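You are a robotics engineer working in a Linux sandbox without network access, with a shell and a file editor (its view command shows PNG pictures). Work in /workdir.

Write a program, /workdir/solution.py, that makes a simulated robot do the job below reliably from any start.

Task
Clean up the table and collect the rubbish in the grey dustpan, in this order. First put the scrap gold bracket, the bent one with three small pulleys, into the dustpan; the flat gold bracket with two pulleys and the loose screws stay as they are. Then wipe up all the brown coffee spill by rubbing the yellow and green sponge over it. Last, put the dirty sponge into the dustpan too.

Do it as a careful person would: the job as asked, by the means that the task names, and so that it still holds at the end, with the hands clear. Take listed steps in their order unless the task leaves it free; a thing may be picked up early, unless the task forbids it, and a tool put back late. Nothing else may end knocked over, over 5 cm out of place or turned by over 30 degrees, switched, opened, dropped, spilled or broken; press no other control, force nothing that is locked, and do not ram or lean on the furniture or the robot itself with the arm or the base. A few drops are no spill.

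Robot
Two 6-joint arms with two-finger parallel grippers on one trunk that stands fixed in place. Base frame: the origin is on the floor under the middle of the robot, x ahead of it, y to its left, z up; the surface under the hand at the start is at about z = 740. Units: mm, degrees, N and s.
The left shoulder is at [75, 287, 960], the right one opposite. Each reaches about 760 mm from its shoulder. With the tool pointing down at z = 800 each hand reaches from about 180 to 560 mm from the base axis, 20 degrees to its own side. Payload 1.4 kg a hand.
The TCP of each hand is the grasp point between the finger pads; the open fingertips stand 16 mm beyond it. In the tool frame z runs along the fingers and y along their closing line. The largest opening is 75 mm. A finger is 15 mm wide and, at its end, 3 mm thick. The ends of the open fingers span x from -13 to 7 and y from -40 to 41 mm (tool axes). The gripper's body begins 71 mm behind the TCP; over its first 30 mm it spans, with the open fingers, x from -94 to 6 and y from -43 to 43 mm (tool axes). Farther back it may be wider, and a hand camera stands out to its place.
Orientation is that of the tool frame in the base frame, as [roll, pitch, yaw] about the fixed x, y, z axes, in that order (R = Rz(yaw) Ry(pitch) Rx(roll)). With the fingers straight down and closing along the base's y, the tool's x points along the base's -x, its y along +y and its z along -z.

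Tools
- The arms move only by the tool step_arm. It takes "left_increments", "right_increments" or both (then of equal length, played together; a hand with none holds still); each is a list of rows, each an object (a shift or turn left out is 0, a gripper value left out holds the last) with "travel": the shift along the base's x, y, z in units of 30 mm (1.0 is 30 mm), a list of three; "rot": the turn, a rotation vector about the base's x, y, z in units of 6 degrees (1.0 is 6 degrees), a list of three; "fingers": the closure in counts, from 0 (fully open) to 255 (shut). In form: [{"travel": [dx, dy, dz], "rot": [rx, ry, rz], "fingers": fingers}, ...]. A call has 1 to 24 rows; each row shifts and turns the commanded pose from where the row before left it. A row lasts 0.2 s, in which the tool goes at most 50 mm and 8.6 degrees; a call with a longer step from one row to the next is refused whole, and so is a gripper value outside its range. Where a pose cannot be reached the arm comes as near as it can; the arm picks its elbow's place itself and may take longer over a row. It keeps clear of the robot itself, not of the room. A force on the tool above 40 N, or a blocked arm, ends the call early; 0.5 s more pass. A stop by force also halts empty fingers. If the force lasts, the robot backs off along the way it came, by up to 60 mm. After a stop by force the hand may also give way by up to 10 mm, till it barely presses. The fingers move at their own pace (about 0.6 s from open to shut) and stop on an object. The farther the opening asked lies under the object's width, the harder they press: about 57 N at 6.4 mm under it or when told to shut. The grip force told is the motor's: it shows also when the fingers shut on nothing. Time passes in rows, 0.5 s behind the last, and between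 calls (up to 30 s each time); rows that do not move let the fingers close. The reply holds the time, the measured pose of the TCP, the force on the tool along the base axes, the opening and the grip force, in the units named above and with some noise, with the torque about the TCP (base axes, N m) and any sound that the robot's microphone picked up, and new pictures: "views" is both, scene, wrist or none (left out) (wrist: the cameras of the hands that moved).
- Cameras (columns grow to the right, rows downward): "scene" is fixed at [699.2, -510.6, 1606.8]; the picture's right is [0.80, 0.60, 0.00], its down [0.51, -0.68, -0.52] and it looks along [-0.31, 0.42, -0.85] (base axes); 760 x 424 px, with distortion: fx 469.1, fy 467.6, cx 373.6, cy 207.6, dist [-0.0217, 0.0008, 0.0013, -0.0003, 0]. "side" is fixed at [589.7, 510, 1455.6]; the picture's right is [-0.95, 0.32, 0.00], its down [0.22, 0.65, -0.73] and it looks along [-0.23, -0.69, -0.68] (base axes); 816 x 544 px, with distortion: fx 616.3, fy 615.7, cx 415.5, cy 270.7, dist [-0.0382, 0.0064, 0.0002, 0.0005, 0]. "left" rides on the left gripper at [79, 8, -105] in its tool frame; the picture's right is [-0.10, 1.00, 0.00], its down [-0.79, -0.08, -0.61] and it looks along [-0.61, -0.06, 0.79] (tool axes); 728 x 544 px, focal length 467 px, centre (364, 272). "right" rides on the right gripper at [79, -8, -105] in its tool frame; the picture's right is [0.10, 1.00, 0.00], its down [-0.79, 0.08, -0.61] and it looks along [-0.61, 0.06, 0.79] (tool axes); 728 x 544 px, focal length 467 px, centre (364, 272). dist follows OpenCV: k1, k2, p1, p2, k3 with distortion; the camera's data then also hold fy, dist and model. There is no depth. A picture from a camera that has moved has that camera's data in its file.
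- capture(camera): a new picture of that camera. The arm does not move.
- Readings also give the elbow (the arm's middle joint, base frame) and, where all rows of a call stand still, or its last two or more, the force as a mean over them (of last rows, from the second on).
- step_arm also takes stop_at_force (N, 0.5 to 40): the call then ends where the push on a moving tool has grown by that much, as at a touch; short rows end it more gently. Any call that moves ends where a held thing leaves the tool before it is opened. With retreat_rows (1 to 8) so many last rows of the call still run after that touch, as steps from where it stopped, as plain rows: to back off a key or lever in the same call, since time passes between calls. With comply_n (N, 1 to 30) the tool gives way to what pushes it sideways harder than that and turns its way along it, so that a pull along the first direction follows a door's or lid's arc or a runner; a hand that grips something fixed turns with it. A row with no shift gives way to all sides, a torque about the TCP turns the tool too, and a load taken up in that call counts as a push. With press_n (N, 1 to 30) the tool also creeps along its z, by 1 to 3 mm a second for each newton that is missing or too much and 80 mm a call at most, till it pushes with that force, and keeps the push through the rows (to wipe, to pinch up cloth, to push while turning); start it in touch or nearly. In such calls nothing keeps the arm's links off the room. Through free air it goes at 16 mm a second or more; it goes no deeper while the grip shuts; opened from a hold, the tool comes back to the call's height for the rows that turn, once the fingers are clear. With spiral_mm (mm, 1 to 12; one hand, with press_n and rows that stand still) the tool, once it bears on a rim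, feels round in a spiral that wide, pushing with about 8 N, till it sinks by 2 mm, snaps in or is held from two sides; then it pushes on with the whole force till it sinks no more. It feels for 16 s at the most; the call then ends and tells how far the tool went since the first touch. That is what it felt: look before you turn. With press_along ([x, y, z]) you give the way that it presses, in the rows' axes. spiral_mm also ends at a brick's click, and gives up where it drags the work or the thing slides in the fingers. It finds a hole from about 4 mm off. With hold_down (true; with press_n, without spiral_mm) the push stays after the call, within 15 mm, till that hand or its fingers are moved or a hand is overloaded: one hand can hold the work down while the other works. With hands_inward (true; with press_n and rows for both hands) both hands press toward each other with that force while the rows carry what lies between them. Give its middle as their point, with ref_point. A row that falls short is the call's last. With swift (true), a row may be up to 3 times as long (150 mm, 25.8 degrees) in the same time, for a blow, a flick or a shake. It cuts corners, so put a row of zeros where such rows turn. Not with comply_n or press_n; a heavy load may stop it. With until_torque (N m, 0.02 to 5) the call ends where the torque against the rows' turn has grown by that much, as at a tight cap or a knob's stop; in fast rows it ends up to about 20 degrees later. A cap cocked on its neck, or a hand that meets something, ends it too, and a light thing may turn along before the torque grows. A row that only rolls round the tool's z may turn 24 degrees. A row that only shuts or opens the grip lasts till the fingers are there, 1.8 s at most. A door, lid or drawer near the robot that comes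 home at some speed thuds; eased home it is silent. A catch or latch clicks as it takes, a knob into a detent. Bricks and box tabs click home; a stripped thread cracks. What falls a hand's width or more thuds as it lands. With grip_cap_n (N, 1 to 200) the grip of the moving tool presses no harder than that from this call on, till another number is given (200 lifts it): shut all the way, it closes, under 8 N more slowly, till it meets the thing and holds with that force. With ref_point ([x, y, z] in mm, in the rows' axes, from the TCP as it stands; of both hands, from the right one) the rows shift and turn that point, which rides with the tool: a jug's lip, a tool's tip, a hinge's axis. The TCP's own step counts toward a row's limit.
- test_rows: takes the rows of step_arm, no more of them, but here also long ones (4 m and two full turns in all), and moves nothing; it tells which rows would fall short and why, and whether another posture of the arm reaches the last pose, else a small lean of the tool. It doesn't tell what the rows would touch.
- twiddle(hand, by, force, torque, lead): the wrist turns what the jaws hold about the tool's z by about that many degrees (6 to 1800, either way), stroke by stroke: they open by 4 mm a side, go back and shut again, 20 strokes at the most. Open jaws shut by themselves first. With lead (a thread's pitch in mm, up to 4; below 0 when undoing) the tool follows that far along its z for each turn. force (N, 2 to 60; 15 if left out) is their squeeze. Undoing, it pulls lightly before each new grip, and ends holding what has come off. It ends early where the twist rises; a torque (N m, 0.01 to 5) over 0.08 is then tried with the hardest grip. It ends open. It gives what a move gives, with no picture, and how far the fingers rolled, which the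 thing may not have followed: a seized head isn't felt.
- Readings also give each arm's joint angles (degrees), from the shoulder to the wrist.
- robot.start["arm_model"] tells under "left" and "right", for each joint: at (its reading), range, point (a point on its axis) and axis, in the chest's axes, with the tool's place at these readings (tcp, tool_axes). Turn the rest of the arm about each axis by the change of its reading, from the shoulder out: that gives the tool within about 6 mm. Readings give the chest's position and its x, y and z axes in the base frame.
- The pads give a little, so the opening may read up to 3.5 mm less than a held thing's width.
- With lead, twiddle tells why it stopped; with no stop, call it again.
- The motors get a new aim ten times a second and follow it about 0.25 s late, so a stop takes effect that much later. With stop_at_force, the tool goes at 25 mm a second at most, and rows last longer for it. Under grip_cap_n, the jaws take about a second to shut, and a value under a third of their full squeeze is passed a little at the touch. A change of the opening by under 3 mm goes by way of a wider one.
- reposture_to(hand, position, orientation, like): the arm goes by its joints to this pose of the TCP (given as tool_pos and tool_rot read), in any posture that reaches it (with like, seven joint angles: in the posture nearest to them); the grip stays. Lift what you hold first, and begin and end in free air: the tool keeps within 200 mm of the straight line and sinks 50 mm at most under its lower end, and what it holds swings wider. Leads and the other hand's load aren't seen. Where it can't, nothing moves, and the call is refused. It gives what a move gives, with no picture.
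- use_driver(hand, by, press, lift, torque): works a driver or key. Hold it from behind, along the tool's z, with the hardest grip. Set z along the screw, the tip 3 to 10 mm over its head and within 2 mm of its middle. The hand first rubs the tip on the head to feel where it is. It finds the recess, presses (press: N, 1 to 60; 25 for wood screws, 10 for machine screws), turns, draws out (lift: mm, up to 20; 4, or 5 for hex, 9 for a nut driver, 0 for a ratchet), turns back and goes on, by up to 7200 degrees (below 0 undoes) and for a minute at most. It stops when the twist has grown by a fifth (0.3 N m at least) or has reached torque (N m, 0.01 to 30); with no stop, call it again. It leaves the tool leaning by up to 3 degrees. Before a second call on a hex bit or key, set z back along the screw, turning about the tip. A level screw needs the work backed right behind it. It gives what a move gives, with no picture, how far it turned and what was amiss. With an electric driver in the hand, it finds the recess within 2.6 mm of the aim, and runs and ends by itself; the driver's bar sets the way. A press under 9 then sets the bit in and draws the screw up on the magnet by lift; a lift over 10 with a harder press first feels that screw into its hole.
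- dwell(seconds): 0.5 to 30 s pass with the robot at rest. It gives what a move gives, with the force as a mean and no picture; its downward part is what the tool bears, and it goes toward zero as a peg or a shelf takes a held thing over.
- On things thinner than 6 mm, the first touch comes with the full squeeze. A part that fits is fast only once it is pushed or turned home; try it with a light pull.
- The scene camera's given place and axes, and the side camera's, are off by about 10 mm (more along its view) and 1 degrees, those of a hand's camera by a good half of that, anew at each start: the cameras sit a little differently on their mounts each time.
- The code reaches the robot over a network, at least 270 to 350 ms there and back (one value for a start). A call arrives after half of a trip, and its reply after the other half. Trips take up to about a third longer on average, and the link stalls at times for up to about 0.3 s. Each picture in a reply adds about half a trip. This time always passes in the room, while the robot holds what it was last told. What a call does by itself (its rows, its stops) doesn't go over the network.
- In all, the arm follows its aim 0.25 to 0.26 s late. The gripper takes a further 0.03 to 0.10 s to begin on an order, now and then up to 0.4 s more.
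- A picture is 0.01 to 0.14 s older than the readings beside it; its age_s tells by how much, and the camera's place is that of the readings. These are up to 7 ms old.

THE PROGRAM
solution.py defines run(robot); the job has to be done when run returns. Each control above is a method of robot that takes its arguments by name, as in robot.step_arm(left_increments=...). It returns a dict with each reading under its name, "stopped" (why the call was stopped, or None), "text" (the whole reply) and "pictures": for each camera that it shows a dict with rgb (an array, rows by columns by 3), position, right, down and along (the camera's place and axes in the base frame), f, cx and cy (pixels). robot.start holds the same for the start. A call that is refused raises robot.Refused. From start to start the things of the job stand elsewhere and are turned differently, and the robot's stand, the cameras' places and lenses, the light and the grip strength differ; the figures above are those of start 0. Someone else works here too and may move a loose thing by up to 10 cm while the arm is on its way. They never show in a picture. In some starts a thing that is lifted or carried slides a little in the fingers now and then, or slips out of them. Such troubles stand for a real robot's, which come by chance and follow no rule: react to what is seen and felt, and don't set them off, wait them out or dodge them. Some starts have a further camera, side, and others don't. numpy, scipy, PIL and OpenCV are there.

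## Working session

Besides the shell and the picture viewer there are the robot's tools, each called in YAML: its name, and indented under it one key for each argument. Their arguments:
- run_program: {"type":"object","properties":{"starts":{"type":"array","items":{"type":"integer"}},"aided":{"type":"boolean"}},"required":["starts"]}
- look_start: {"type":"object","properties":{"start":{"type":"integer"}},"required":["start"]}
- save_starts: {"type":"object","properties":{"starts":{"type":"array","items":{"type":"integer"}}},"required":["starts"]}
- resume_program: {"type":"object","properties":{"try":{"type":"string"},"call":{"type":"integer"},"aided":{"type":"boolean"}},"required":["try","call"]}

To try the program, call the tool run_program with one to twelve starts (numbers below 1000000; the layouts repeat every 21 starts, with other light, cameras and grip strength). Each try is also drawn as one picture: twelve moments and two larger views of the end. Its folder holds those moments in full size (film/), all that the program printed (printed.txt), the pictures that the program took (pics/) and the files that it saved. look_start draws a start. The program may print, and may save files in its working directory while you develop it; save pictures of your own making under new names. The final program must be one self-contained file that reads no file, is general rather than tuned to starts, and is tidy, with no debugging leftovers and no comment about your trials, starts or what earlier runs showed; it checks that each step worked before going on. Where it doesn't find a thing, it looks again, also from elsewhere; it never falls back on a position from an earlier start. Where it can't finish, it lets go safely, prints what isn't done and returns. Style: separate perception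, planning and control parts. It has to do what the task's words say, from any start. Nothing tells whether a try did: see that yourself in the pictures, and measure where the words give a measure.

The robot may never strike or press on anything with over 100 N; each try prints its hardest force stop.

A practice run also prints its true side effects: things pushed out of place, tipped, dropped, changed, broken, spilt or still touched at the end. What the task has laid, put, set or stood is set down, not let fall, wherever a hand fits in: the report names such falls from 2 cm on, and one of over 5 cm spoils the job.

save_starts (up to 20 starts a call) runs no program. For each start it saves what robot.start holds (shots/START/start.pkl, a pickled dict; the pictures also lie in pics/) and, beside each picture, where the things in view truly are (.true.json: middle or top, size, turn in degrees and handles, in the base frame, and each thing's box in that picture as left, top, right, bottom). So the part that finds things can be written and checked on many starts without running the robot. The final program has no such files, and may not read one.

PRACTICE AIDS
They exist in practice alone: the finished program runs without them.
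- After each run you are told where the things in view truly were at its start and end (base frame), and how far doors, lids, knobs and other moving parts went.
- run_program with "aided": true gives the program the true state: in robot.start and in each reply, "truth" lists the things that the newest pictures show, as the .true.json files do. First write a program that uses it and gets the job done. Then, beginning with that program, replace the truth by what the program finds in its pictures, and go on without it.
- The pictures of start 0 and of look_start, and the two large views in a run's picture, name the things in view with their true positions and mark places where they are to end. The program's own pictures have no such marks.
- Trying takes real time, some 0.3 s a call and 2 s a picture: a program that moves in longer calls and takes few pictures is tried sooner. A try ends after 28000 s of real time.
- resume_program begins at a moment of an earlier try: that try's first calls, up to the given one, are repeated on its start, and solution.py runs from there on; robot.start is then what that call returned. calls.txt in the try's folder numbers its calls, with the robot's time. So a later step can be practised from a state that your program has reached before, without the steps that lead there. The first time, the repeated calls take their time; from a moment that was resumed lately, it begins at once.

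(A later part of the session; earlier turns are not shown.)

View /workdir/dev/pics/a.png

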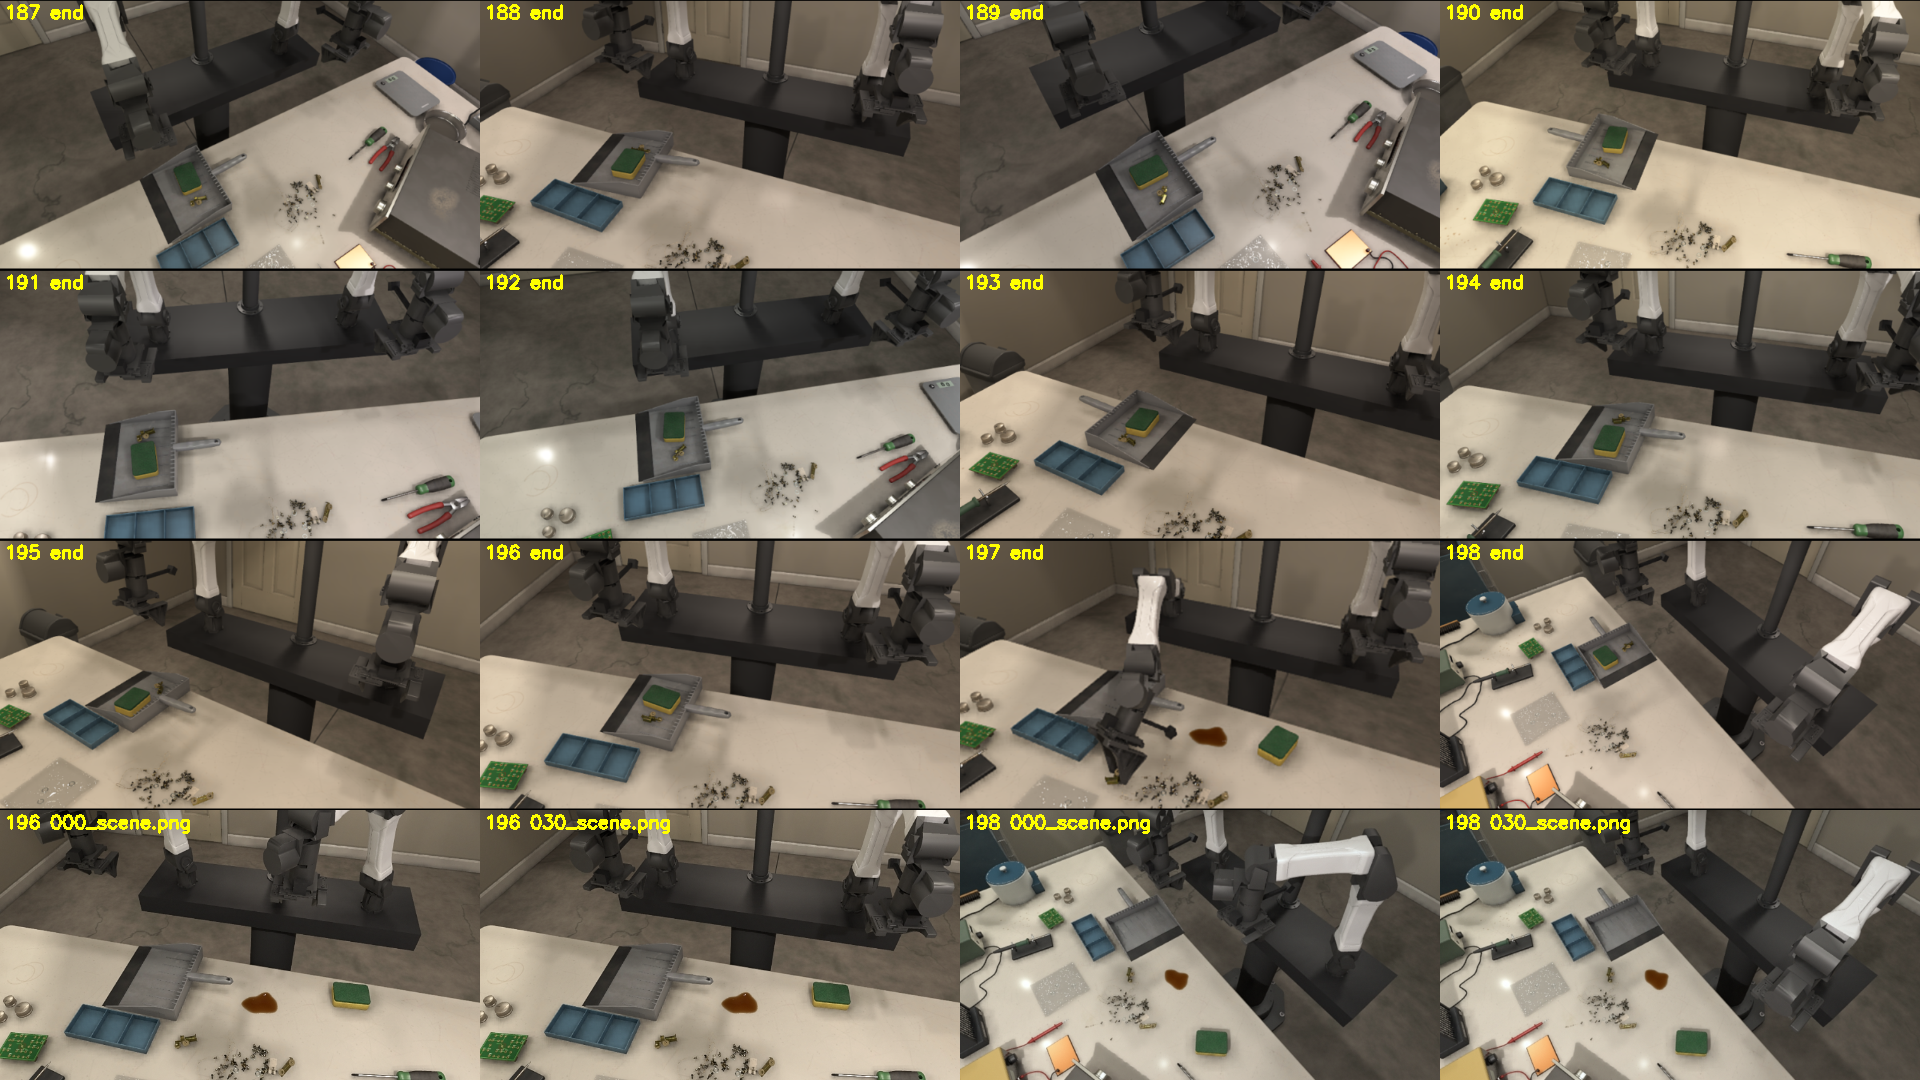

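```bash
cd /workdir/dev; python - <<'E'
from PIL import Image, ImageDraw
import glob
W,H=230,200
c=Image.new('RGB',(8*W,4*H))
for j,(r,box) in enumerate((('080_start196',(130,150,400,385)),('080_start198',(140,70,380,280)))):
    for k,fs in enumerate((sorted(glob.glob(f'../runs/{r}/pics/*_scene.png'))[1:9],sorted(glob.glob(f'../runs/{r}/film/*.png'))[1:9])):
        for i,f in enumerate(fs):
            im=Image.open(f).resize((760,424)).crop(box).resize((W,H)); ImageDraw.Draw(im).text((5,5),r[-3:]+' '+f.split('/')[-1],fill=(255,255,0)); c.paste(im,(i*W,(2*j+k)*H))
c.save('pics/a.png')
E
```

```text
(no output)
```

View /workdir/dev/pics/a.png

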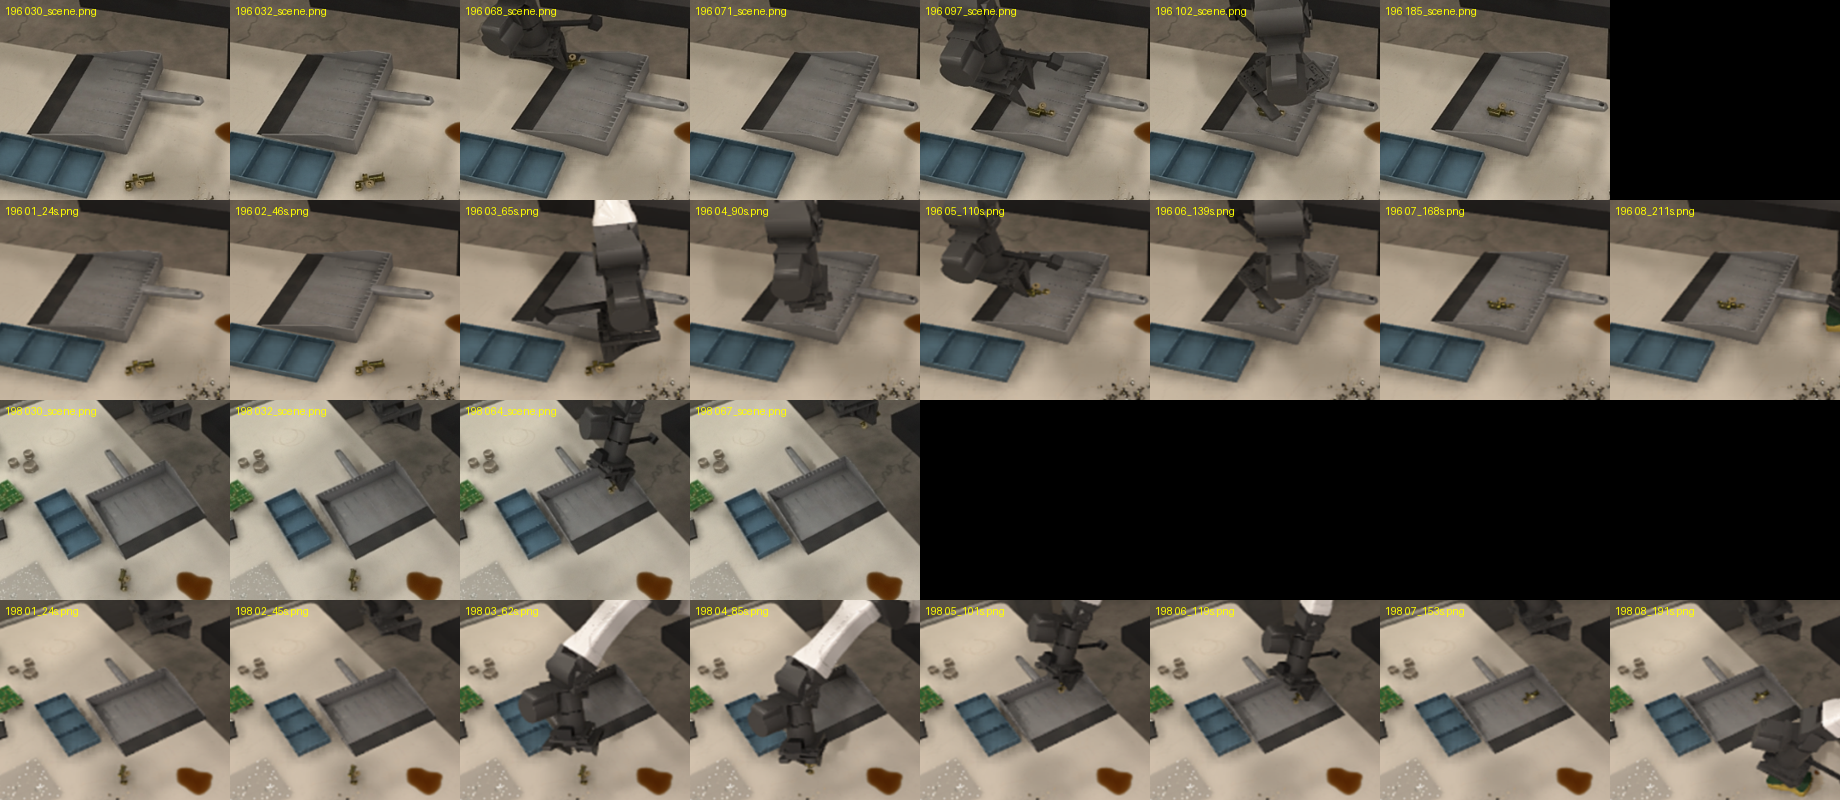

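```bash
cd /workdir/dev; python - <<'E'
from PIL import Image, ImageDraw
import glob
W,H=260,195
c=Image.new('RGB',(7*W,2*H))
for j,r in enumerate(('080_start196','080_start198')):
    fs=[f for f in sorted(glob.glob(f'../runs/{r}/pics/*.png')) if 34<=int(f.split('/')[-1][:3])<=68 and 'scene' not in f][:7]
    for i,f in enumerate(fs):
        im=Image.open(f).resize((W,H)); ImageDraw.Draw(im).text((5,5),r[-3:]+' '+f.split('/')[-1],fill=(255,255,0)); c.paste(im,(i*W,j*H))
c.save('pics/a.png')
E
for s in 196 198; do sed -n 26,56p ../runs/080_start$s/calls.txt | sed 's/ s step_arm//; s/ s capture/c/' | tr '\n' ','; echo; done
```

```text
26 48.8c,27 53.5,28 54.5,29 55.4c,30 59.9,31 61.1,32 62.1,33 63.7,34 64.9,35 65.9,36 66.9,37 68.0,38 69.1,39 70.2,40 71.3,41 72.4,42 73.5,43 74.6,44 78.3,45 80.2,46 82.6,47 83.6,48 89.6,49 95.2,50 96.3,51 97.5,52 98.0c,53 98.7c,54 102.3,55 102.6c,56 103.1c,
26 48.9c,27 53.6,28 54.6,29 55.5c,30 62.0,31 63.4,32 64.4,33 66.0,34 67.3,35 68.3,36 69.3,37 70.3,38 71.3,39 72.3,40 73.3,41 74.4,42 75.4,43 79.7,44 81.5,45 83.9,46 84.9,47 89.0,48 90.0,49 90.5c,50 91.2c,51 94.6,52 94.9c,53 95.5c,54 100.1,55 101.1,56 102.5,
```

View /workdir/dev/pics/a.png

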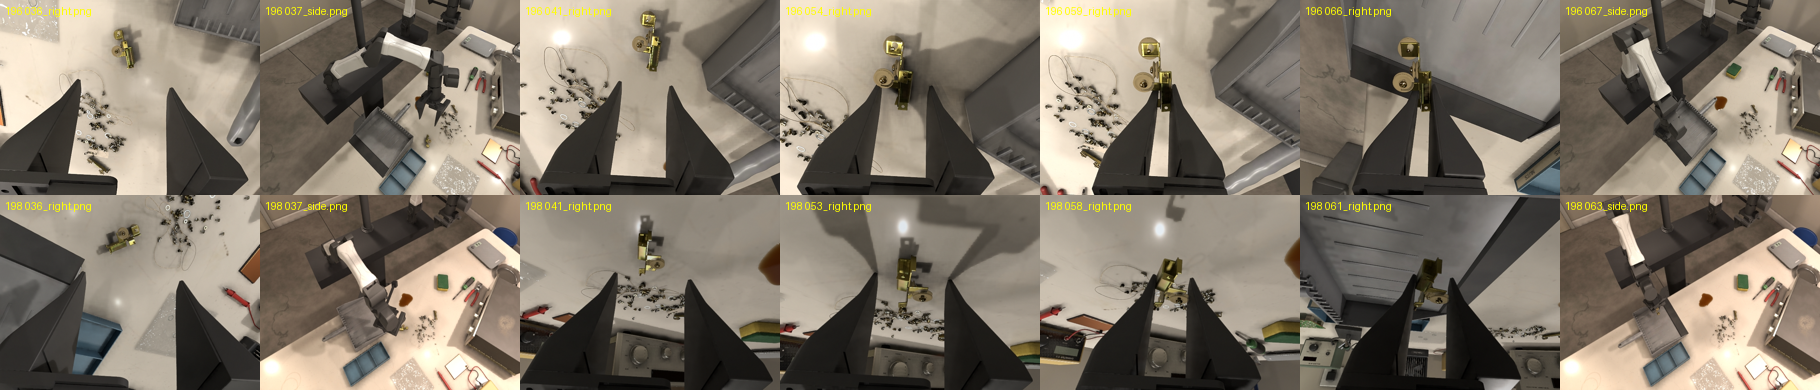

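run_program:
  starts: [199,200,201,202,203,204,205,206,207]

```text
start 199: the program ran to its end; ended at 338 s after 203 calls; force stops 0; side effects: none; picture: runs/090_start199/film.png
truly, at the start (base frame, mm): three pulley bracket middle [643.0, -216.0, 753.0], turned 153.0 degrees; dustpan middle [426.0, -273.0, 772.0], turned 91.0 degrees; sponge middle [466.0, 157.0, 756.0]; dial cord pulley middle [649.0, -210.0, 756.0], turned to -0.0 degrees (shut 0.0, open 360.0); sorting tray middle [628.0, -385.0, 750.0], turned -90.0 degrees; dial cord pulley middle [662.0, -227.0, 744.0], turned to 0.0 degrees (shut 0.0, open 360.0); snapped dial cord middle [647.0, -96.0, 751.0]; dial cord pulley middle [620.0, 72.0, 749.0], turned to -0.0 degrees (shut 0.0, open 360.0); 13 mm flat washer middle [623.0, -21.0, 740.0], turned -39.0 degrees; dial cord spring middle [664.0, -77.0, 742.0], turned -19.0 degrees; two pulley bracket middle [630.0, 60.0, 746.0], turned -90.0 degrees; dial pointer carriage middle [638.0, 29.0, 747.0], turned -86.0 degrees
truly, at the end (base frame, mm): three pulley bracket middle [478.0, -227.0, 757.0], turned 135.0 degrees; dustpan middle [426.0, -273.0, 772.0], turned 91.0 degrees; sponge middle [391.0, -230.0, 760.0]; dial cord pulley middle [485.0, -224.0, 760.0], turned to -32.7 degrees (shut 0.0, open 360.0); dial cord pulley middle [481.0, -232.0, 751.0], turned to 0.1 degrees (shut 0.0, open 360.0); dial cord pulley middle [492.0, -244.0, 748.0], turned to 0.5 degrees (shut 0.0, open 360.0); parts scale tare button middle [414.0, 595.0, 759.0], slid to -0.0 (shut 0.0, open 2.0); cross screwdriver middle [605.0, 310.0, 755.0], turned -82.0 degrees; sorting tray middle [628.0, -385.0, 750.0], turned -90.0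 degrees; parts scale middle [500.0, 650.0, 749.0], turned -90.0 degrees
truly, parts that move: dial cord pulley turns from 0 (shut) to 360 (open) degrees: -0 at the start, -0 to -0 on the way, -0 at the end; dial cord pulley turns from 0 (shut) to 360 (open) degrees: 0 at the start, 0 to 0 on the way, 0 at the end; dial cord pulley turns from 0 (shut) to 360 (open) degrees: -0 at the start, -0 to -0 on the way, -0 at the end; dial cord pulley turns from 0 (shut) to 360 (open) degrees: -0 at the start, -0 to -0 on the way, -0 at the end; dial cord pulley turns from 0 (shut) to 360 (open) degrees: -0 at the start, -0 to -0 on the way, -0 at the end; parts scale tare button slides from 0 (shut) to 2 (open) mm: -0 at the start, -0 to -0 on the way, -0 at the end; dial cord pulley turns from 0 (shut) to 360 (open) degrees: -0 at the start, -0 to -0 on the way, -0 at the end; dial cord pulley turns from 0 (shut) to 360 (open) degrees: -26.2 at the start, -26.2 to -26.2 on the way, -26.2 at the end
Done: the bracket and the sponge lie in the dustpan and the coffee is wiped up.

start 200: the program ran to its end; ended at 351 s after 204 calls; force stops 0; side effects: none; picture: runs/090_start200/film.png
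truly, at the start (base frame, mm): three pulley bracket middle [538.0, -91.0, 753.0], turned -156.0 degrees; dustpan middle [373.0, -377.0, 772.0], turned 83.0 degrees; sponge middle [406.0, 307.0, 756.0]; dial cord pulley middle [537.0, -82.0, 756.0], turned to -0.0 degrees (shut 0.0, open 360.0); dial cord pulley middle [558.0, -84.0, 744.0], turned to 0.0 degrees (shut 0.0, open 360.0); dial cord pulley middle [570.0, 122.0, 749.0], turned to -0.0 degrees (shut 0.0, open 360.0); two pulley bracket middle [580.0, 110.0, 746.0], turned -90.0 degrees; snapped dial cord middle [597.0, -46.0, 751.0]; dial pointer carriage middle [588.0, 79.0, 747.0], turned -86.0 degrees; dial cord pulley middle [600.0, 101.0, 749.0], turned to -0.0 degrees (shut 0.0, open 360.0); sorting tray middle [578.0, -335.0, 750.0], turned -90.0 degrees; dial cord spring middle [614.0, -27.0, 742.0], turned -19.0 degrees; 12.8 mm crowned washer middle [611.0, 48.0, 740.0], turned -73.0 degrees; 12.8 mm crowned washer middle [614.0, -4.0, 740.0], turned -56.0 degrees; 12.4 mm flat washer middle [633.0, 43.0, 740.0], turned -90.0 degrees; snapped dial cord middle [650.0, -48.0, 748.0]
truly, at the end (base frame, mm): three pulley bracket middle [330.0, -328.0, 757.0], turned -123.0 degrees; dustpan middle [373.0, -377.0, 772.0], turned 83.0 degrees; sponge middle [427.0, -338.0, 760.0]; dial cord pulley middle [325.0, -321.0, 760.0], turned to 42.0 degrees (shut 0.0, open 360.0); dial cord pulley middle [334.0, -324.0, 751.0], turned to -0.1 degrees (shut 0.0, open 360.0); dial cord pulley middle [343.0, -311.0, 748.0], turned to 0.1 degrees (shut 0.0, open 360.0); cross screwdriver middle [555.0, 360.0, 755.0], turned -82.0 degrees; sorting tray middle [578.0, -335.0, 750.0], turned -90.0 degrees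; parts scale tare button middle [364.0, 645.0, 759.0], slid to -0.0 (shut 0.0, open 2.0); pliers middle [622.0, 403.0, 748.0], turned 105.0 degrees; dial cord pulley middle [570.0, 122.0, 749.0], turned to -0.0 degrees (shut 0.0, open 360.0); two pulley bracket middle [580.0, 110.0, 746.0], turned -90.0 degrees; 5 mm pan head screw middle [554.0, 59.0, 742.0], turned -162.0 degrees; 7 mm pan head screw middle [549.0, 53.0, 742.0], turned 179.0 degrees; dial cord pulley middle [600.0, 101.0, 749.0], turned to -0.0 degrees (shut 0.0, open 360.0)
truly, parts that move: dial cord pulley turns from 0 (shut) to 360 (open) degrees: -0 at the start, -0 to -0 on the way, -0 at the end; dial cord pulley turns from 0 (shut) to 360 (open) degrees: 0 at the start, 0 to 0 on the way, 0 at the end; dial cord pulley turns from 0 (shut) to 360 (open) degrees: -0 at the start, -0 to -0 on the way, -0 at the end; dial cord pulley turns from 0 (shut) to 360 (open) degrees: -0 at the start, -0 to -0 on the way, -0 at the end; dial cord pulley turns from 0 (shut) to 360 (open) degrees: -0 at the start, -0 to 42 on the way, 42 at the end; parts scale tare button slides from 0 (shut) to 2 (open) mm: -0 at the start, -0 to -0 on the way, -0 at the end; receiver band knob turns from 0 (shut) to 120 (open) degrees: 0 at the start, 0 to 0 on the way, 0 at the end; dial cord pulley turns from 0 (shut) to 360 (open) degrees: -0 at the start, -0 to -0 on the way, -0 at the end
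Done: the bracket and the sponge lie in the dustpan and the coffee is wiped up.

start 201: the program ran to its end; ended at 352 s after 214 calls; force stops 0; side effects: none; picture: runs/090_start201/film.png
truly, at the start (base frame, mm): three pulley bracket middle [613.0, -81.0, 753.0], turned -81.0 degrees; dustpan middle [409.0, -422.0, 772.0], turned 89.0 degrees; sponge middle [468.0, 269.0, 756.0]; dial cord pulley middle [604.0, -79.0, 756.0], turned to -0.0 degrees (shut 0.0, open 360.0); dial cord pulley middle [611.0, -60.0, 744.0], turned to 0.0 degrees (shut 0.0, open 360.0); dial cord pulley middle [620.0, 172.0, 749.0], turned to -0.0 degrees (shut 0.0, open 360.0); 13 mm flat washer middle [623.0, 79.0, 740.0], turned -39.0 degrees; two pulley bracket middle [630.0, 160.0, 746.0], turned -90.0 degrees; dial pointer carriage middle [638.0, 129.0, 747.0], turned -86.0 degrees; dial cord pulley middle [650.0, 151.0, 749.0], turned to -0.0 degrees (shut 0.0, open 360.0); sorting tray middle [628.0, -285.0, 750.0], turned -90.0 degrees; snapped dial cord middle [647.0, 4.0, 751.0]; 12.8 mm crowned washer middle [661.0, 98.0, 740.0], turned -73.0 degrees; 12.8 mm crowned washer middle [664.0, 46.0, 740.0], turned -56.0 degrees
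truly, at the end (base frame, mm): three pulley bracket middle [360.0, -380.0, 757.0], turned 108.0 degrees; dustpan middle [409.0, -422.0, 772.0], turned 89.0 degrees; sponge middle [451.0, -380.0, 760.0]; dial cord pulley middle [369.0, -381.0, 760.0], turned to 0.0 degrees (shut 0.0, open 360.0); dial cord pulley middle [361.0, -386.0, 751.0], turned to -0.3 degrees (shut 0.0, open 360.0); dial cord pulley middle [365.0, -402.0, 748.0], turned to -0.0 degrees (shut 0.0, open 360.0); cross screwdriver middle [605.0, 410.0, 755.0], turned -82.0 degrees; sorting tray middle [628.0, -285.0, 750.0], turned -90.0 degrees; dial cord pulley middle [620.0, 172.0, 749.0], turned to -0.0 degrees (shut 0.0, open 360.0); parts scale tare button middle [414.0, 695.0, 759.0], slid to -0.0 (shut 0.0, open 2.0); two pulley bracket middle [630.0, 160.0, 746.0], turned -90.0 degrees
truly, parts that move: dial cord pulley turns from 0 (shut) to 360 (open) degrees: -0 at the start, -0 to -0 on the way, -0 at the end; dial cord pulley turns from 0 (shut) to 360 (open) degrees: 0 at the start, 0 to 0 on the way, 0 at the end; dial cord pulley turns from 0 (shut) to 360 (open) degrees: -0 at the start, -0 to -0 on the way, -0 at the end; dial cord pulley turns from 0 (shut) to 360 (open) degrees: -0 at the start, -0 to -0 on the way, -0 at the end; dial cord pulley turns from 0 (shut) to 360 (open) degrees: -0 at the start, -0 to -0 on the way, 0 at the end; parts scale tare button slides from 0 (shut) to 2 (open) mm: -0 at the start, -0 to -0 on the way, -0 at the end; dial cord pulley turns from 0 (shut) to 360 (open) degrees: -0 at the start, -0 to -0 on the way, -0 at the end; dial cord pulley turns from 0 (shut) to 360 (open) degrees: 0 at the start, 0 to 0 on the way, 0 at the end
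Done: the bracket and the sponge lie in the dustpan and the coffee is wiped up.

start 202: the program ran to its end; ended at 821 s after 447 calls; force stops 0; side effects: none; picture: runs/090_start202/film.png
truly, at the start (base frame, mm): three pulley bracket middle [604.0, -140.0, 753.0], turned 94.0 degrees; dustpan middle [445.0, -232.0, 772.0], turned -90.0 degrees; sponge middle [428.0, 301.0, 756.0]; dial cord pulley middle [603.0, -146.0, 747.0], turned to -0.0 degrees (shut 0.0, open 360.0); dial cord pulley middle [604.0, -162.0, 744.0], turned to 0.0 degrees (shut 0.0, open 360.0); dial cord pulley middle [613.0, -142.0, 756.0], turned to -0.0 degrees (shut 0.0, open 360.0)
truly, at the end (base frame, mm): three pulley bracket middle [505.0, -186.0, 756.0], turned 88.0 degrees; dustpan middle [437.0, -156.0, 772.0], turned -85.0 degrees; sponge middle [400.0, 165.0, 772.0]; dial cord pulley middle [496.0, -207.0, 751.0], turned to -0.9 degrees (shut 0.0, open 360.0); parts scale tare button middle [414.0, 645.0, 759.0], slid to -0.0 (shut 0.0, open 2.0); dial cord pulley middle [512.0, -189.0, 751.0], turned to -900.0 degrees (shut 0.0, open 360.0); cross screwdriver middle [605.0, 360.0, 755.0], turned -82.0 degrees; sorting tray middle [628.0, -335.0, 750.0], turned -90.0 degrees; parts scale middle [500.0, 700.0, 749.0], turned -90.0 degrees
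truly, parts that move: dial cord pulley turns from 0 (shut) to 360 (open) degrees: -0 at the start, -0 to -0 on the way, -0 at the end; dial cord pulley turns from 0 (shut) to 360 (open) degrees: 0 at the start, 0 to 0 on the way, 0 at the end; dial cord pulley turns from 0 (shut) to 360 (open) degrees: -0 at the start, -0 to -0 on the way, -0 at the end; dial cord pulley turns from 0 (shut) to 360 (open) degrees: -0 at the start, -0 to -0 on the way, -0 at the end; dial cord pulley turns from 0 (shut) to 360 (open) degrees: -0 at the start, -0 to -0 on the way, -0 at the end; dial cord pulley turns from 0 (shut) to 360 (open) degrees: -0 at the start, -900 to -0 on the way, -0 at the end; parts scale tare button slides from 0 (shut) to 2 (open) mm: -0 at the start, -0 to -0 on the way, -0 at the end; dial cord pulley turns from 0 (shut) to 360 (open) degrees: -7.5 at the start, -7.5 to -7.5 on the way, -7.5 at the end
Not done: put the sponge into the dustpan (the sponge is no longer where it was seen).

start 203: the program ran to its end; ended at 341 s after 203 calls; force stops 0; side effects: none; picture: runs/090_start203/film.png
truly, at the start (base frame, mm): three pulley bracket middle [614.0, -187.0, 753.0], turned -80.0 degrees; dustpan middle [445.0, -282.0, 772.0], turned -90.0 degrees; sponge middle [467.0, 212.0, 756.0]; dial cord pulley middle [605.0, -186.0, 756.0], turned to -0.0 degrees (shut 0.0, open 360.0); dial cord pulley middle [612.0, -166.0, 744.0], turned to 0.0 degrees (shut 0.0, open 360.0); sorting tray middle [628.0, -385.0, 750.0], turned -90.0 degrees; dial cord pulley middle [620.0, 72.0, 749.0], turned to -0.0 degrees (shut 0.0, open 360.0); snapped dial cord middle [647.0, -96.0, 751.0]
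truly, at the end (base frame, mm): three pulley bracket middle [380.0, -327.0, 757.0], turned -56.0 degrees; dustpan middle [452.0, -280.0, 772.0], turned -90.0 degrees; sponge middle [467.0, -330.0, 760.0]; dial cord pulley middle [372.0, -328.0, 760.0], turned to -0.3 degrees (shut 0.0, open 360.0); dial cord pulley middle [378.0, -321.0, 751.0], turned to 0.3 degrees (shut 0.0, open 360.0); dial cord pulley middle [370.0, -308.0, 748.0], turned to 0.3 degrees (shut 0.0, open 360.0); parts scale tare button middle [414.0, 595.0, 759.0], slid to -0.0 (shut 0.0, open 2.0); cross screwdriver middle [605.0, 310.0, 755.0], turned -82.0 degrees; sorting tray middle [628.0, -385.0, 750.0], turned -90.0 degrees; parts scale middle [500.0, 650.0, 749.0], turned -90.0 degrees
truly, parts that move: dial cord pulley turns from 0 (shut) to 360 (open) degrees: -0 at the start, -0 to -0 on the way, -0 at the end; dial cord pulley turns from 0 (shut) to 360 (open) degrees: 0 at the start, 0 to 0 on the way, 0 at the end; dial cord pulley turns from 0 (shut) to 360 (open) degrees: -0 at the start, -0 to -0 on the way, -0 at the end; dial cord pulley turns from 0 (shut) to 360 (open) degrees: -0 at the start, -0 to -0 on the way, -0 at the end; dial cord pulley turns from 0 (shut) to 360 (open) degrees: -0 at the start, -0 to -0 on the way, -0 at the end; parts scale tare button slides from 0 (shut) to 2 (open) mm: -0 at the start, -0 to -0 on the way, -0 at the end; dial cord pulley turns from 0 (shut) to 360 (open) degrees: -0 at the start, -0 to -0 on the way, -0 at the end; dial cord pulley turns from 0 (shut) to 360 (open) degrees: -0.4 at the start, -0.4 to -0.4 on the way, -0.4 at the end
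Done: the bracket and the sponge lie in the dustpan and the coffee is wiped up.

start 204: the program ran to its end; ended at 377 s after 219 calls; force stops 0; side effects: none; picture: runs/090_start204/film.png
truly, at the start (base frame, mm): three pulley bracket middle [568.0, -143.0, 753.0], turned -123.0 degrees; dustpan middle [373.0, -339.0, 772.0], turned 98.0 degrees; sponge middle [480.0, 141.0, 756.0]; dial cord pulley middle [563.0, -136.0, 756.0], turned to -0.0 degrees (shut 0.0, open 360.0); dial cord pulley middle [572.0, -139.0, 747.0], turned to -0.0 degrees (shut 0.0, open 360.0); sorting tray middle [578.0, -335.0, 750.0], turned -90.0 degrees; dial cord pulley middle [581.0, -126.0, 744.0], turned to 0.0 degrees (shut 0.0, open 360.0); 7 mm pan head screw middle [549.0, 53.0, 742.0], turned 179.0 degrees; 8 mm pan head screw middle [556.0, 53.0, 746.0], turned 52.0 degrees; 12.2 mm crowned washer middle [557.0, 52.0, 743.0], turned -19.0 degrees; dial cord pulley middle [570.0, 122.0, 749.0], turned to -0.0 degrees (shut 0.0, open 360.0); two pulley bracket middle [580.0, 110.0, 746.0], turned -90.0 degrees; 13 mm flat washer middle [573.0, 29.0, 740.0], turned -39.0 degrees; dial pointer carriage middle [588.0, 79.0, 747.0], turned -86.0 degrees; snapped dial cord middle [597.0, -46.0, 751.0]; dial cord pulley middle [600.0, 101.0, 749.0], turned to -0.0 degrees (shut 0.0, open 360.0)
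truly, at the end (base frame, mm): three pulley bracket middle [429.0, -283.0, 757.0], turned 179.0 degrees; dustpan middle [373.0, -339.0, 772.0], turned 98.0 degrees; sponge middle [334.0, -302.0, 760.0]; dial cord pulley middle [432.0, -275.0, 760.0], turned to 47.7 degrees (shut 0.0, open 360.0); dial cord pulley middle [434.0, -285.0, 751.0], turned to -0.1 degrees (shut 0.0, open 360.0); dial cord pulley middle [450.0, -285.0, 748.0], turned to -0.5 degrees (shut 0.0, open 360.0); cross screwdriver middle [555.0, 360.0, 755.0], turned -82.0 degrees; sorting tray middle [578.0, -335.0, 750.0], turned -90.0 degrees; dial cord pulley middle [570.0, 122.0, 749.0], turned to -0.0 degrees (shut 0.0, open 360.0); two pulley bracket middle [580.0, 110.0, 746.0], turned -90.0 degrees; dial cord pulley middle [600.0, 101.0, 749.0], turned to -0.0 degrees (shut 0.0, open 360.0); 7 mm pan head screw middle [549.0, 53.0, 742.0], turned 179.0 degrees; 5 mm pan head screw middle [554.0, 49.0, 745.0], turned -96.0 degrees; 4 mm pan head screw middle [549.0, 45.0, 742.0], turned -156.0 degrees; 12.2 mm crowned washer middle [557.0, 52.0, 743.0], turned -19.0 degrees; dial pointer carriage middle [588.0, 79.0, 747.0], turned -86.0 degrees
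truly, parts that move: dial cord pulley turns from 0 (shut) to 360 (open) degrees: -0 at the start, -0 to -0 on the way, -0 at the end; dial cord pulley turns from 0 (shut) to 360 (open) degrees: -0 at the start, -0 to -0 on the way, -0 at the end; dial cord pulley turns from 0 (shut) to 360 (open) degrees: 0 at the start, 0 to 0 on the way, 0 at the end; dial cord pulley turns from 0 (shut) to 360 (open) degrees: -0 at the start, -0 to -0 on the way, -0 at the end; dial cord pulley turns from 0 (shut) to 360 (open) degrees: -0 at the start, -0 to -0 on the way, -0 at the end; dial cord pulley turns from 0 (shut) to 360 (open) degrees: -0 at the start, -0 to -0 on the way, -0 at the end; receiver band knob turns from 0 (shut) to 120 (open) degrees: 0 at the start, 0 to 0 on the way, 0 at the end; dial cord pulley turns from 0 (shut) to 360 (open) degrees: 10.9 at the start, 10.9 to 10.9 on the way, 10.9 at the end
Done: the bracket and the sponge lie in the dustpan and the coffee is wiped up.

start 205: the program ran to its end; ended at 336 s after 202 calls; force stops 0; side effects: none; picture: runs/090_start205/film.png
truly, at the start (base frame, mm): three pulley bracket middle [615.0, -150.0, 753.0], turned 36.0 degrees; dustpan middle [445.0, -232.0, 772.0], turned -90.0 degrees; sponge middle [450.0, 152.0, 756.0]; dial cord pulley middle [597.0, -161.0, 744.0], turned to 0.0 degrees (shut 0.0, open 360.0); dial cord pulley middle [617.0, -159.0, 756.0], turned to -0.0 degrees (shut 0.0, open 360.0); dial cord pulley middle [610.0, -152.0, 747.0], turned to -0.0 degrees (shut 0.0, open 360.0); sorting tray middle [628.0, -335.0, 750.0], turned -90.0 degrees; 8 mm pan head screw middle [606.0, 53.0, 746.0], turned 52.0 degrees; 12.2 mm crowned washer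 middle [607.0, 52.0, 743.0], turned -19.0 degrees; 7 mm pan head screw middle [604.0, 37.0, 742.0], turned 114.0 degrees; snapped dial cord middle [647.0, -46.0, 751.0]; dial cord pulley middle [620.0, 122.0, 749.0], turned to -0.0 degrees (shut 0.0, open 360.0); split washer middle [629.0, -16.0, 740.0], turned -28.0 degrees; 7 mm pan head screw middle [627.0, -4.0, 742.0], turned 147.0 degrees; 13 mm flat washer middle [623.0, 29.0, 740.0], turned -39.0 degrees
truly, at the end (base frame, mm): three pulley bracket middle [495.0, -277.0, 757.0], turned 84.0 degrees; dustpan middle [445.0, -232.0, 772.0], turned -90.0 degrees; sponge middle [409.0, -273.0, 760.0]; dial cord pulley middle [491.0, -299.0, 748.0], turned to -0.4 degrees (shut 0.0, open 360.0); dial cord pulley middle [503.0, -281.0, 760.0], turned to 42.8 degrees (shut 0.0, open 360.0); cross screwdriver middle [605.0, 360.0, 755.0], turned -82.0 degrees; parts scale tare button middle [414.0, 645.0, 759.0], slid to -0.0 (shut 0.0, open 2.0); sorting tray middle [628.0, -335.0, 750.0], turned -90.0 degrees
truly, parts that move: dial cord pulley turns from 0 (shut) to 360 (open) degrees: 0 at the start, 0 to 0 on the way, 0 at the end; dial cord pulley turns from 0 (shut) to 360 (open) degrees: -0 at the start, -0 to -0 on the way, -0 at the end; dial cord pulley turns from 0 (shut) to 360 (open) degrees: -0 at the start, -0 to -0 on the way, -0 at the end; dial cord pulley turns from 0 (shut) to 360 (open) degrees: -0 at the start, -0 to -0 on the way, -0 at the end; dial cord pulley turns from 0 (shut) to 360 (open) degrees: -0 at the start, -0 to -0 on the way, -0 at the end; parts scale tare button slides from 0 (shut) to 2 (open) mm: -0 at the start, -0 to -0 on the way, -0 at the end; dial cord pulley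 turns from 0 (shut) to 360 (open) degrees: 20 at the start, 20 to 20 on the way, 20 at the end; dial cord pulley turns from 0 (shut) to 360 (open) degrees: 0 at the start, 0 to 0 on the way, 0 at the end
Done: the bracket and the sponge lie in the dustpan and the coffee is wiped up.

start 206: the program ran to its end; ended at 336 s after 205 calls; force stops 0; side effects: none; picture: runs/090_start206/film.png
truly, at the start (base frame, mm): three pulley bracket middle [621.0, -182.0, 753.0], turned 11.0 degrees; dustpan middle [445.0, -232.0, 772.0], turned -90.0 degrees; sponge middle [380.0, 150.0, 756.0]; dial cord pulley middle [620.0, 122.0, 749.0], turned to -0.0 degrees (shut 0.0, open 360.0); two pulley bracket middle [630.0, 110.0, 746.0], turned -90.0 degrees; dial pointer carriage middle [638.0, 79.0, 747.0], turned -86.0 degrees; dial cord pulley middle [650.0, 101.0, 749.0], turned to -0.0 degrees (shut 0.0, open 360.0); 12.8 mm crowned washer middle [661.0, 48.0, 740.0], turned -73.0 degrees; snapped dial cord middle [647.0, -46.0, 751.0]; 12.8 mm crowned washer middle [664.0, -4.0, 740.0], turned -56.0 degrees
truly, at the end (base frame, mm): three pulley bracket middle [387.0, -263.0, 757.0], turned -79.0 degrees; dustpan middle [445.0, -232.0, 772.0], turned -90.0 degrees; sponge middle [467.0, -262.0, 760.0]; dial cord pulley middle [378.0, -262.0, 760.0], turned to 65.7 degrees (shut 0.0, open 360.0); dial cord pulley middle [387.0, -257.0, 751.0], turned to -0.3 degrees (shut 0.0, open 360.0); dial cord pulley middle [384.0, -242.0, 748.0], turned to 1.3 degrees (shut 0.0, open 360.0); cross screwdriver middle [605.0, 360.0, 755.0], turned -82.0 degrees; sorting tray middle [628.0, -335.0, 750.0], turned -90.0 degrees; parts scale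 tare button middle [414.0, 645.0, 759.0], slid to -0.0 (shut 0.0, open 2.0)
truly, parts that move: dial cord pulley turns from 0 (shut) to 360 (open) degrees: -0 at the start, -0 to -0 on the way, -0 at the end; dial cord pulley turns from 0 (shut) to 360 (open) degrees: -0 at the start, -0 to -0 on the way, -0 at the end; dial cord pulley turns from 0 (shut) to 360 (open) degrees: 0 at the start, 0 to 0 on the way, 0 at the end; dial cord pulley turns from 0 (shut) to 360 (open) degrees: -0 at the start, -0 to -0 on the way, -0 at the end; dial cord pulley turns from 0 (shut) to 360 (open) degrees: -0 at the start, -0 to 65.7 on the way, 65.7 at the end; parts scale tare button slides from 0 (shut) to 2 (open) mm: -0 at the start, -0 to -0 on the way, -0 at the end; dial cord pulley turns from 0 (shut) to 360 (open) degrees: -0 at the start, -0 to -0 on the way, -0 at the end; dial cord pulley turns from 0 (shut) to 360 (open) degrees: 31.8 at the start, 31.8 to 31.8 on the way, 31.8 at the end
Done: the bracket and the sponge lie in the dustpan and the coffee is wiped up.

start 207: the program ran to its end; ended at 347 s after 202 calls; force stops 0; side effects: none; picture: runs/090_start207/film.png
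truly, at the start (base frame, mm): three pulley bracket middle [693.0, -156.0, 753.0], turned -35.0 degrees; dustpan middle [445.0, -232.0, 772.0], turned -90.0 degrees; sponge middle [374.0, 170.0, 756.0]; 5 mm pan head screw middle [592.0, 39.0, 742.0], turned 93.0 degrees; 7 mm pan head screw middle [592.0, 27.0, 742.0], turned -39.0 degrees; 7 mm pan head screw middle [599.0, 53.0, 742.0], turned 179.0 degrees; 7 mm pan head screw middle [598.0, 28.0, 742.0], turned -36.0 degrees; 8 mm pan head screw middle [606.0, 53.0, 746.0], turned 52.0 degrees; 12.2 mm crowned washer middle [607.0, 52.0, 743.0], turned -19.0 degrees; 5 mm pan head screw middle [603.0, 31.0, 742.0], turned 174.0 degrees; 7 mm pan head screw middle [604.0, 37.0, 742.0], turned 114.0 degrees; 5 mm pan head screw middle [604.0, 25.0, 742.0], turned 119.0 degrees; 5 mm pan head screw middle [613.0, 55.0, 742.0], turned 162.0 degrees; 6 mm pan head screw middle [612.0, 30.0, 742.0], turned -112.0 degrees; dial cord pulley middle [620.0, 122.0, 749.0], turned to -0.0 degrees (shut 0.0, open 360.0); 5 mm pan head screw middle [614.0, 49.0, 742.0], turned 130.0 degrees
truly, at the end (base frame, mm): three pulley bracket middle [393.0, -267.0, 757.0], turned 12.0 degrees; dustpan middle [453.0, -230.0, 772.0], turned -90.0 degrees; sponge middle [484.0, -280.0, 760.0]; dial cord pulley middle [391.0, -275.0, 760.0], turned to 1.8 degrees (shut 0.0, open 360.0); dial cord pulley middle [371.0, -269.0, 748.0], turned to -0.1 degrees (shut 0.0, open 360.0); dial cord pulley middle [387.0, -266.0, 751.0], turned to 0.0 degrees (shut 0.0, open 360.0); cross screwdriver middle [605.0, 360.0, 755.0], turned -82.0 degrees; parts scale tare button middle [414.0, 645.0, 759.0], slid to -0.0 (shut 0.0, open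 2.0); sorting tray middle [628.0, -335.0, 750.0], turned -90.0 degrees; dial cord pulley middle [620.0, 122.0, 749.0], turned to -0.0 degrees (shut 0.0, open 360.0)
truly, parts that move: dial cord pulley turns from 0 (shut) to 360 (open) degrees: -0 at the start, -0 to 1.8 on the way, 1.8 at the end; parts scale tare button slides from 0 (shut) to 2 (open) mm: -0 at the start, -0 to -0 on the way, -0 at the end; dial cord pulley turns from 0 (shut) to 360 (open) degrees: -0 at the start, -0 to -0 on the way, -0 at the end; dial cord pulley turns from 0 (shut) to 360 (open) degrees: -0 at the start, -0 to -0 on the way, -0 at the end; dial cord pulley turns from 0 (shut) to 360 (open) degrees: 0 at the start, 0 to 0 on the way, 0 at the end; dial cord pulley turns from 0 (shut) to 360 (open) degrees: 0 at the start, 0 to 0 on the way, 0 at the end; dial cord pulley turns from 0 (shut) to 360 (open) degrees: 0.1 at the start, 0.1 to 0.1 on the way, 0.1 at the end; dial cord pulley turns from 0 (shut) to 360 (open) degrees: -0 at the start, -0 to -0 on the way, -0 at the end
Done: the bracket and the sponge lie in the dustpan and the coffee is wiped up.
```

View /workdir/runs/090_start202/film.png

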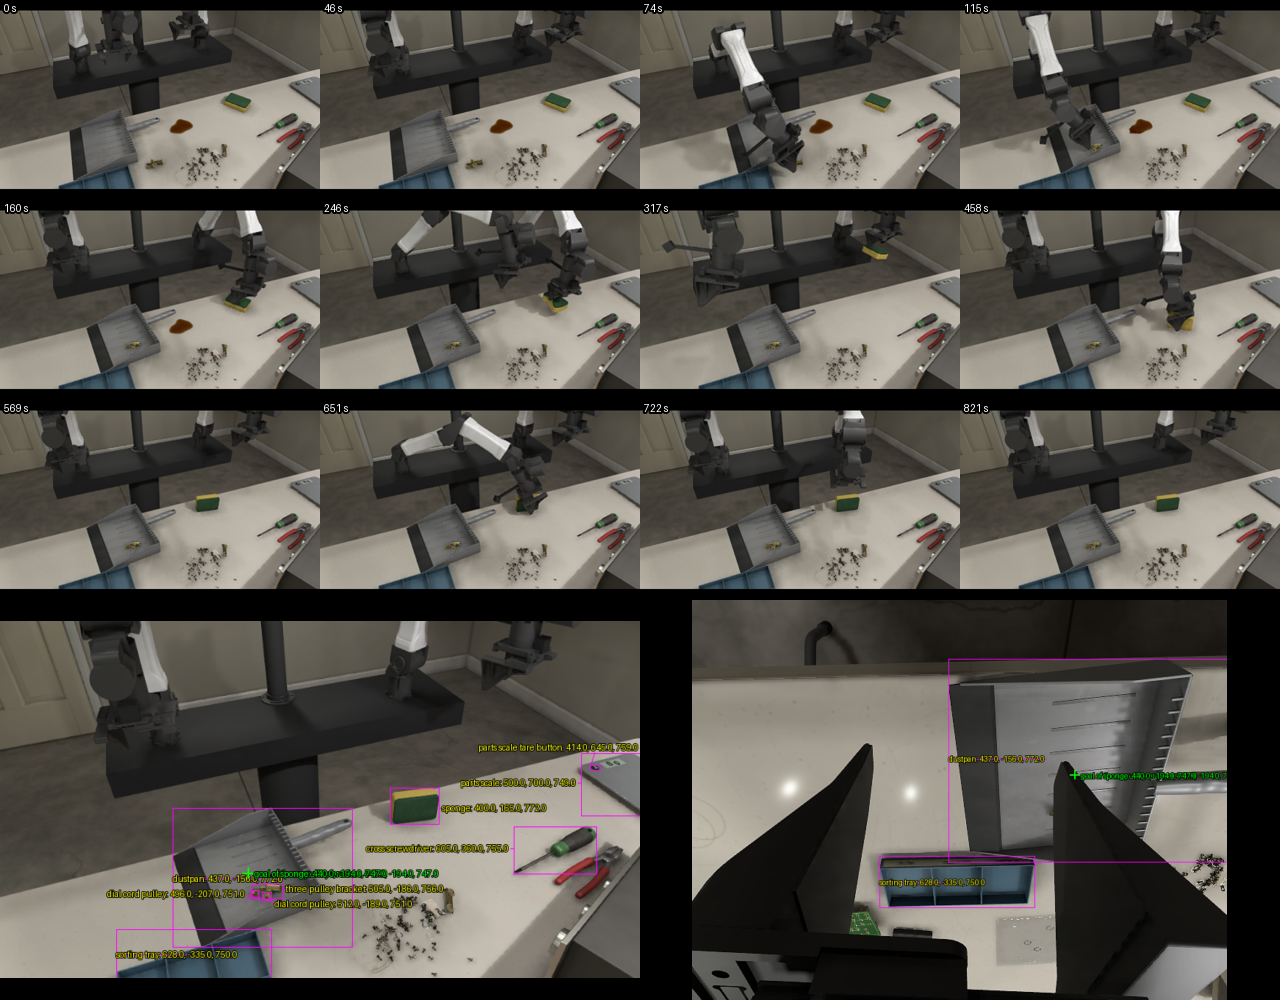

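```bash
cd /workdir/runs/090_start202; ls pics | grep png | sed 's/.png//; s/_right/R/; s/_left/L/; s/_scene/c/; s/_side/s/' | tr '\n' ' '
```

```text
000L 000R 000c 000s 001s 002s 006L 008L 011L 014L 018R 021R 023R 026R 029s 030c 031s 032c 033s 036R 037s 038c 042R 055R 063R 065R 067s 068c 070s 071c 074R 091R 095R 097s 098c 100R 101s 105L 106s 107c 111L 124L 130L 131s 132c 134L 171L 172s 173c 175R 177R 180R 183s 184c 186L 202s 203c 206R 209s 210c 213R 215R 218R 220R 223L 228R 229s 230c 234L 238L 252L 255s 257L 258s 261L 277L 279s 282L 283s 286L 301L 303s 305L 306s 310L 324L 331L 333L 348s 353R 354s 355c 358R 371R 373s 378L 379s 380c 384R 387R 401R 403s 407L 408s 409c 413R 416R 429R 432s 436L 437s 438c 442R 445R 458R 461s 465L 466s 467c 471R 474R 487R 
```

```bash
cd /workdir/dev; cat > seq.py <<'E'
import sys
from PIL import Image, ImageDraw
run,cols,W=sys.argv[1],int(sys.argv[2]),int(sys.argv[3]); H=W*3//4; N={'L':'left','R':'right','c':'scene','s':'side'}; L=sys.argv[4:]
c=Image.new('RGB',(cols*W,-(-len(L)//cols)*H))
for i,n in enumerate(L):
    im=Image.open(f'/workdir/runs/{run}/pics/{n[:-1]}_{N[n[-1]]}.png').resize((W,H),Image.LANCZOS); ImageDraw.Draw(im).text((5,5),n,fill=(255,255,0)); c.paste(im,(i%cols*W,i//cols*H))
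c.save('/workdir/dev/pics/a.png')
E
python seq.py 090_start202 6 310 130L 171L 175R 177R 180R 186L 213R 223L 228R 234L 238L 252L 257L 277L 282L 301L 305L 310L 324L 331L 333L 353R 358R 371R
```

```text
(no output)
```

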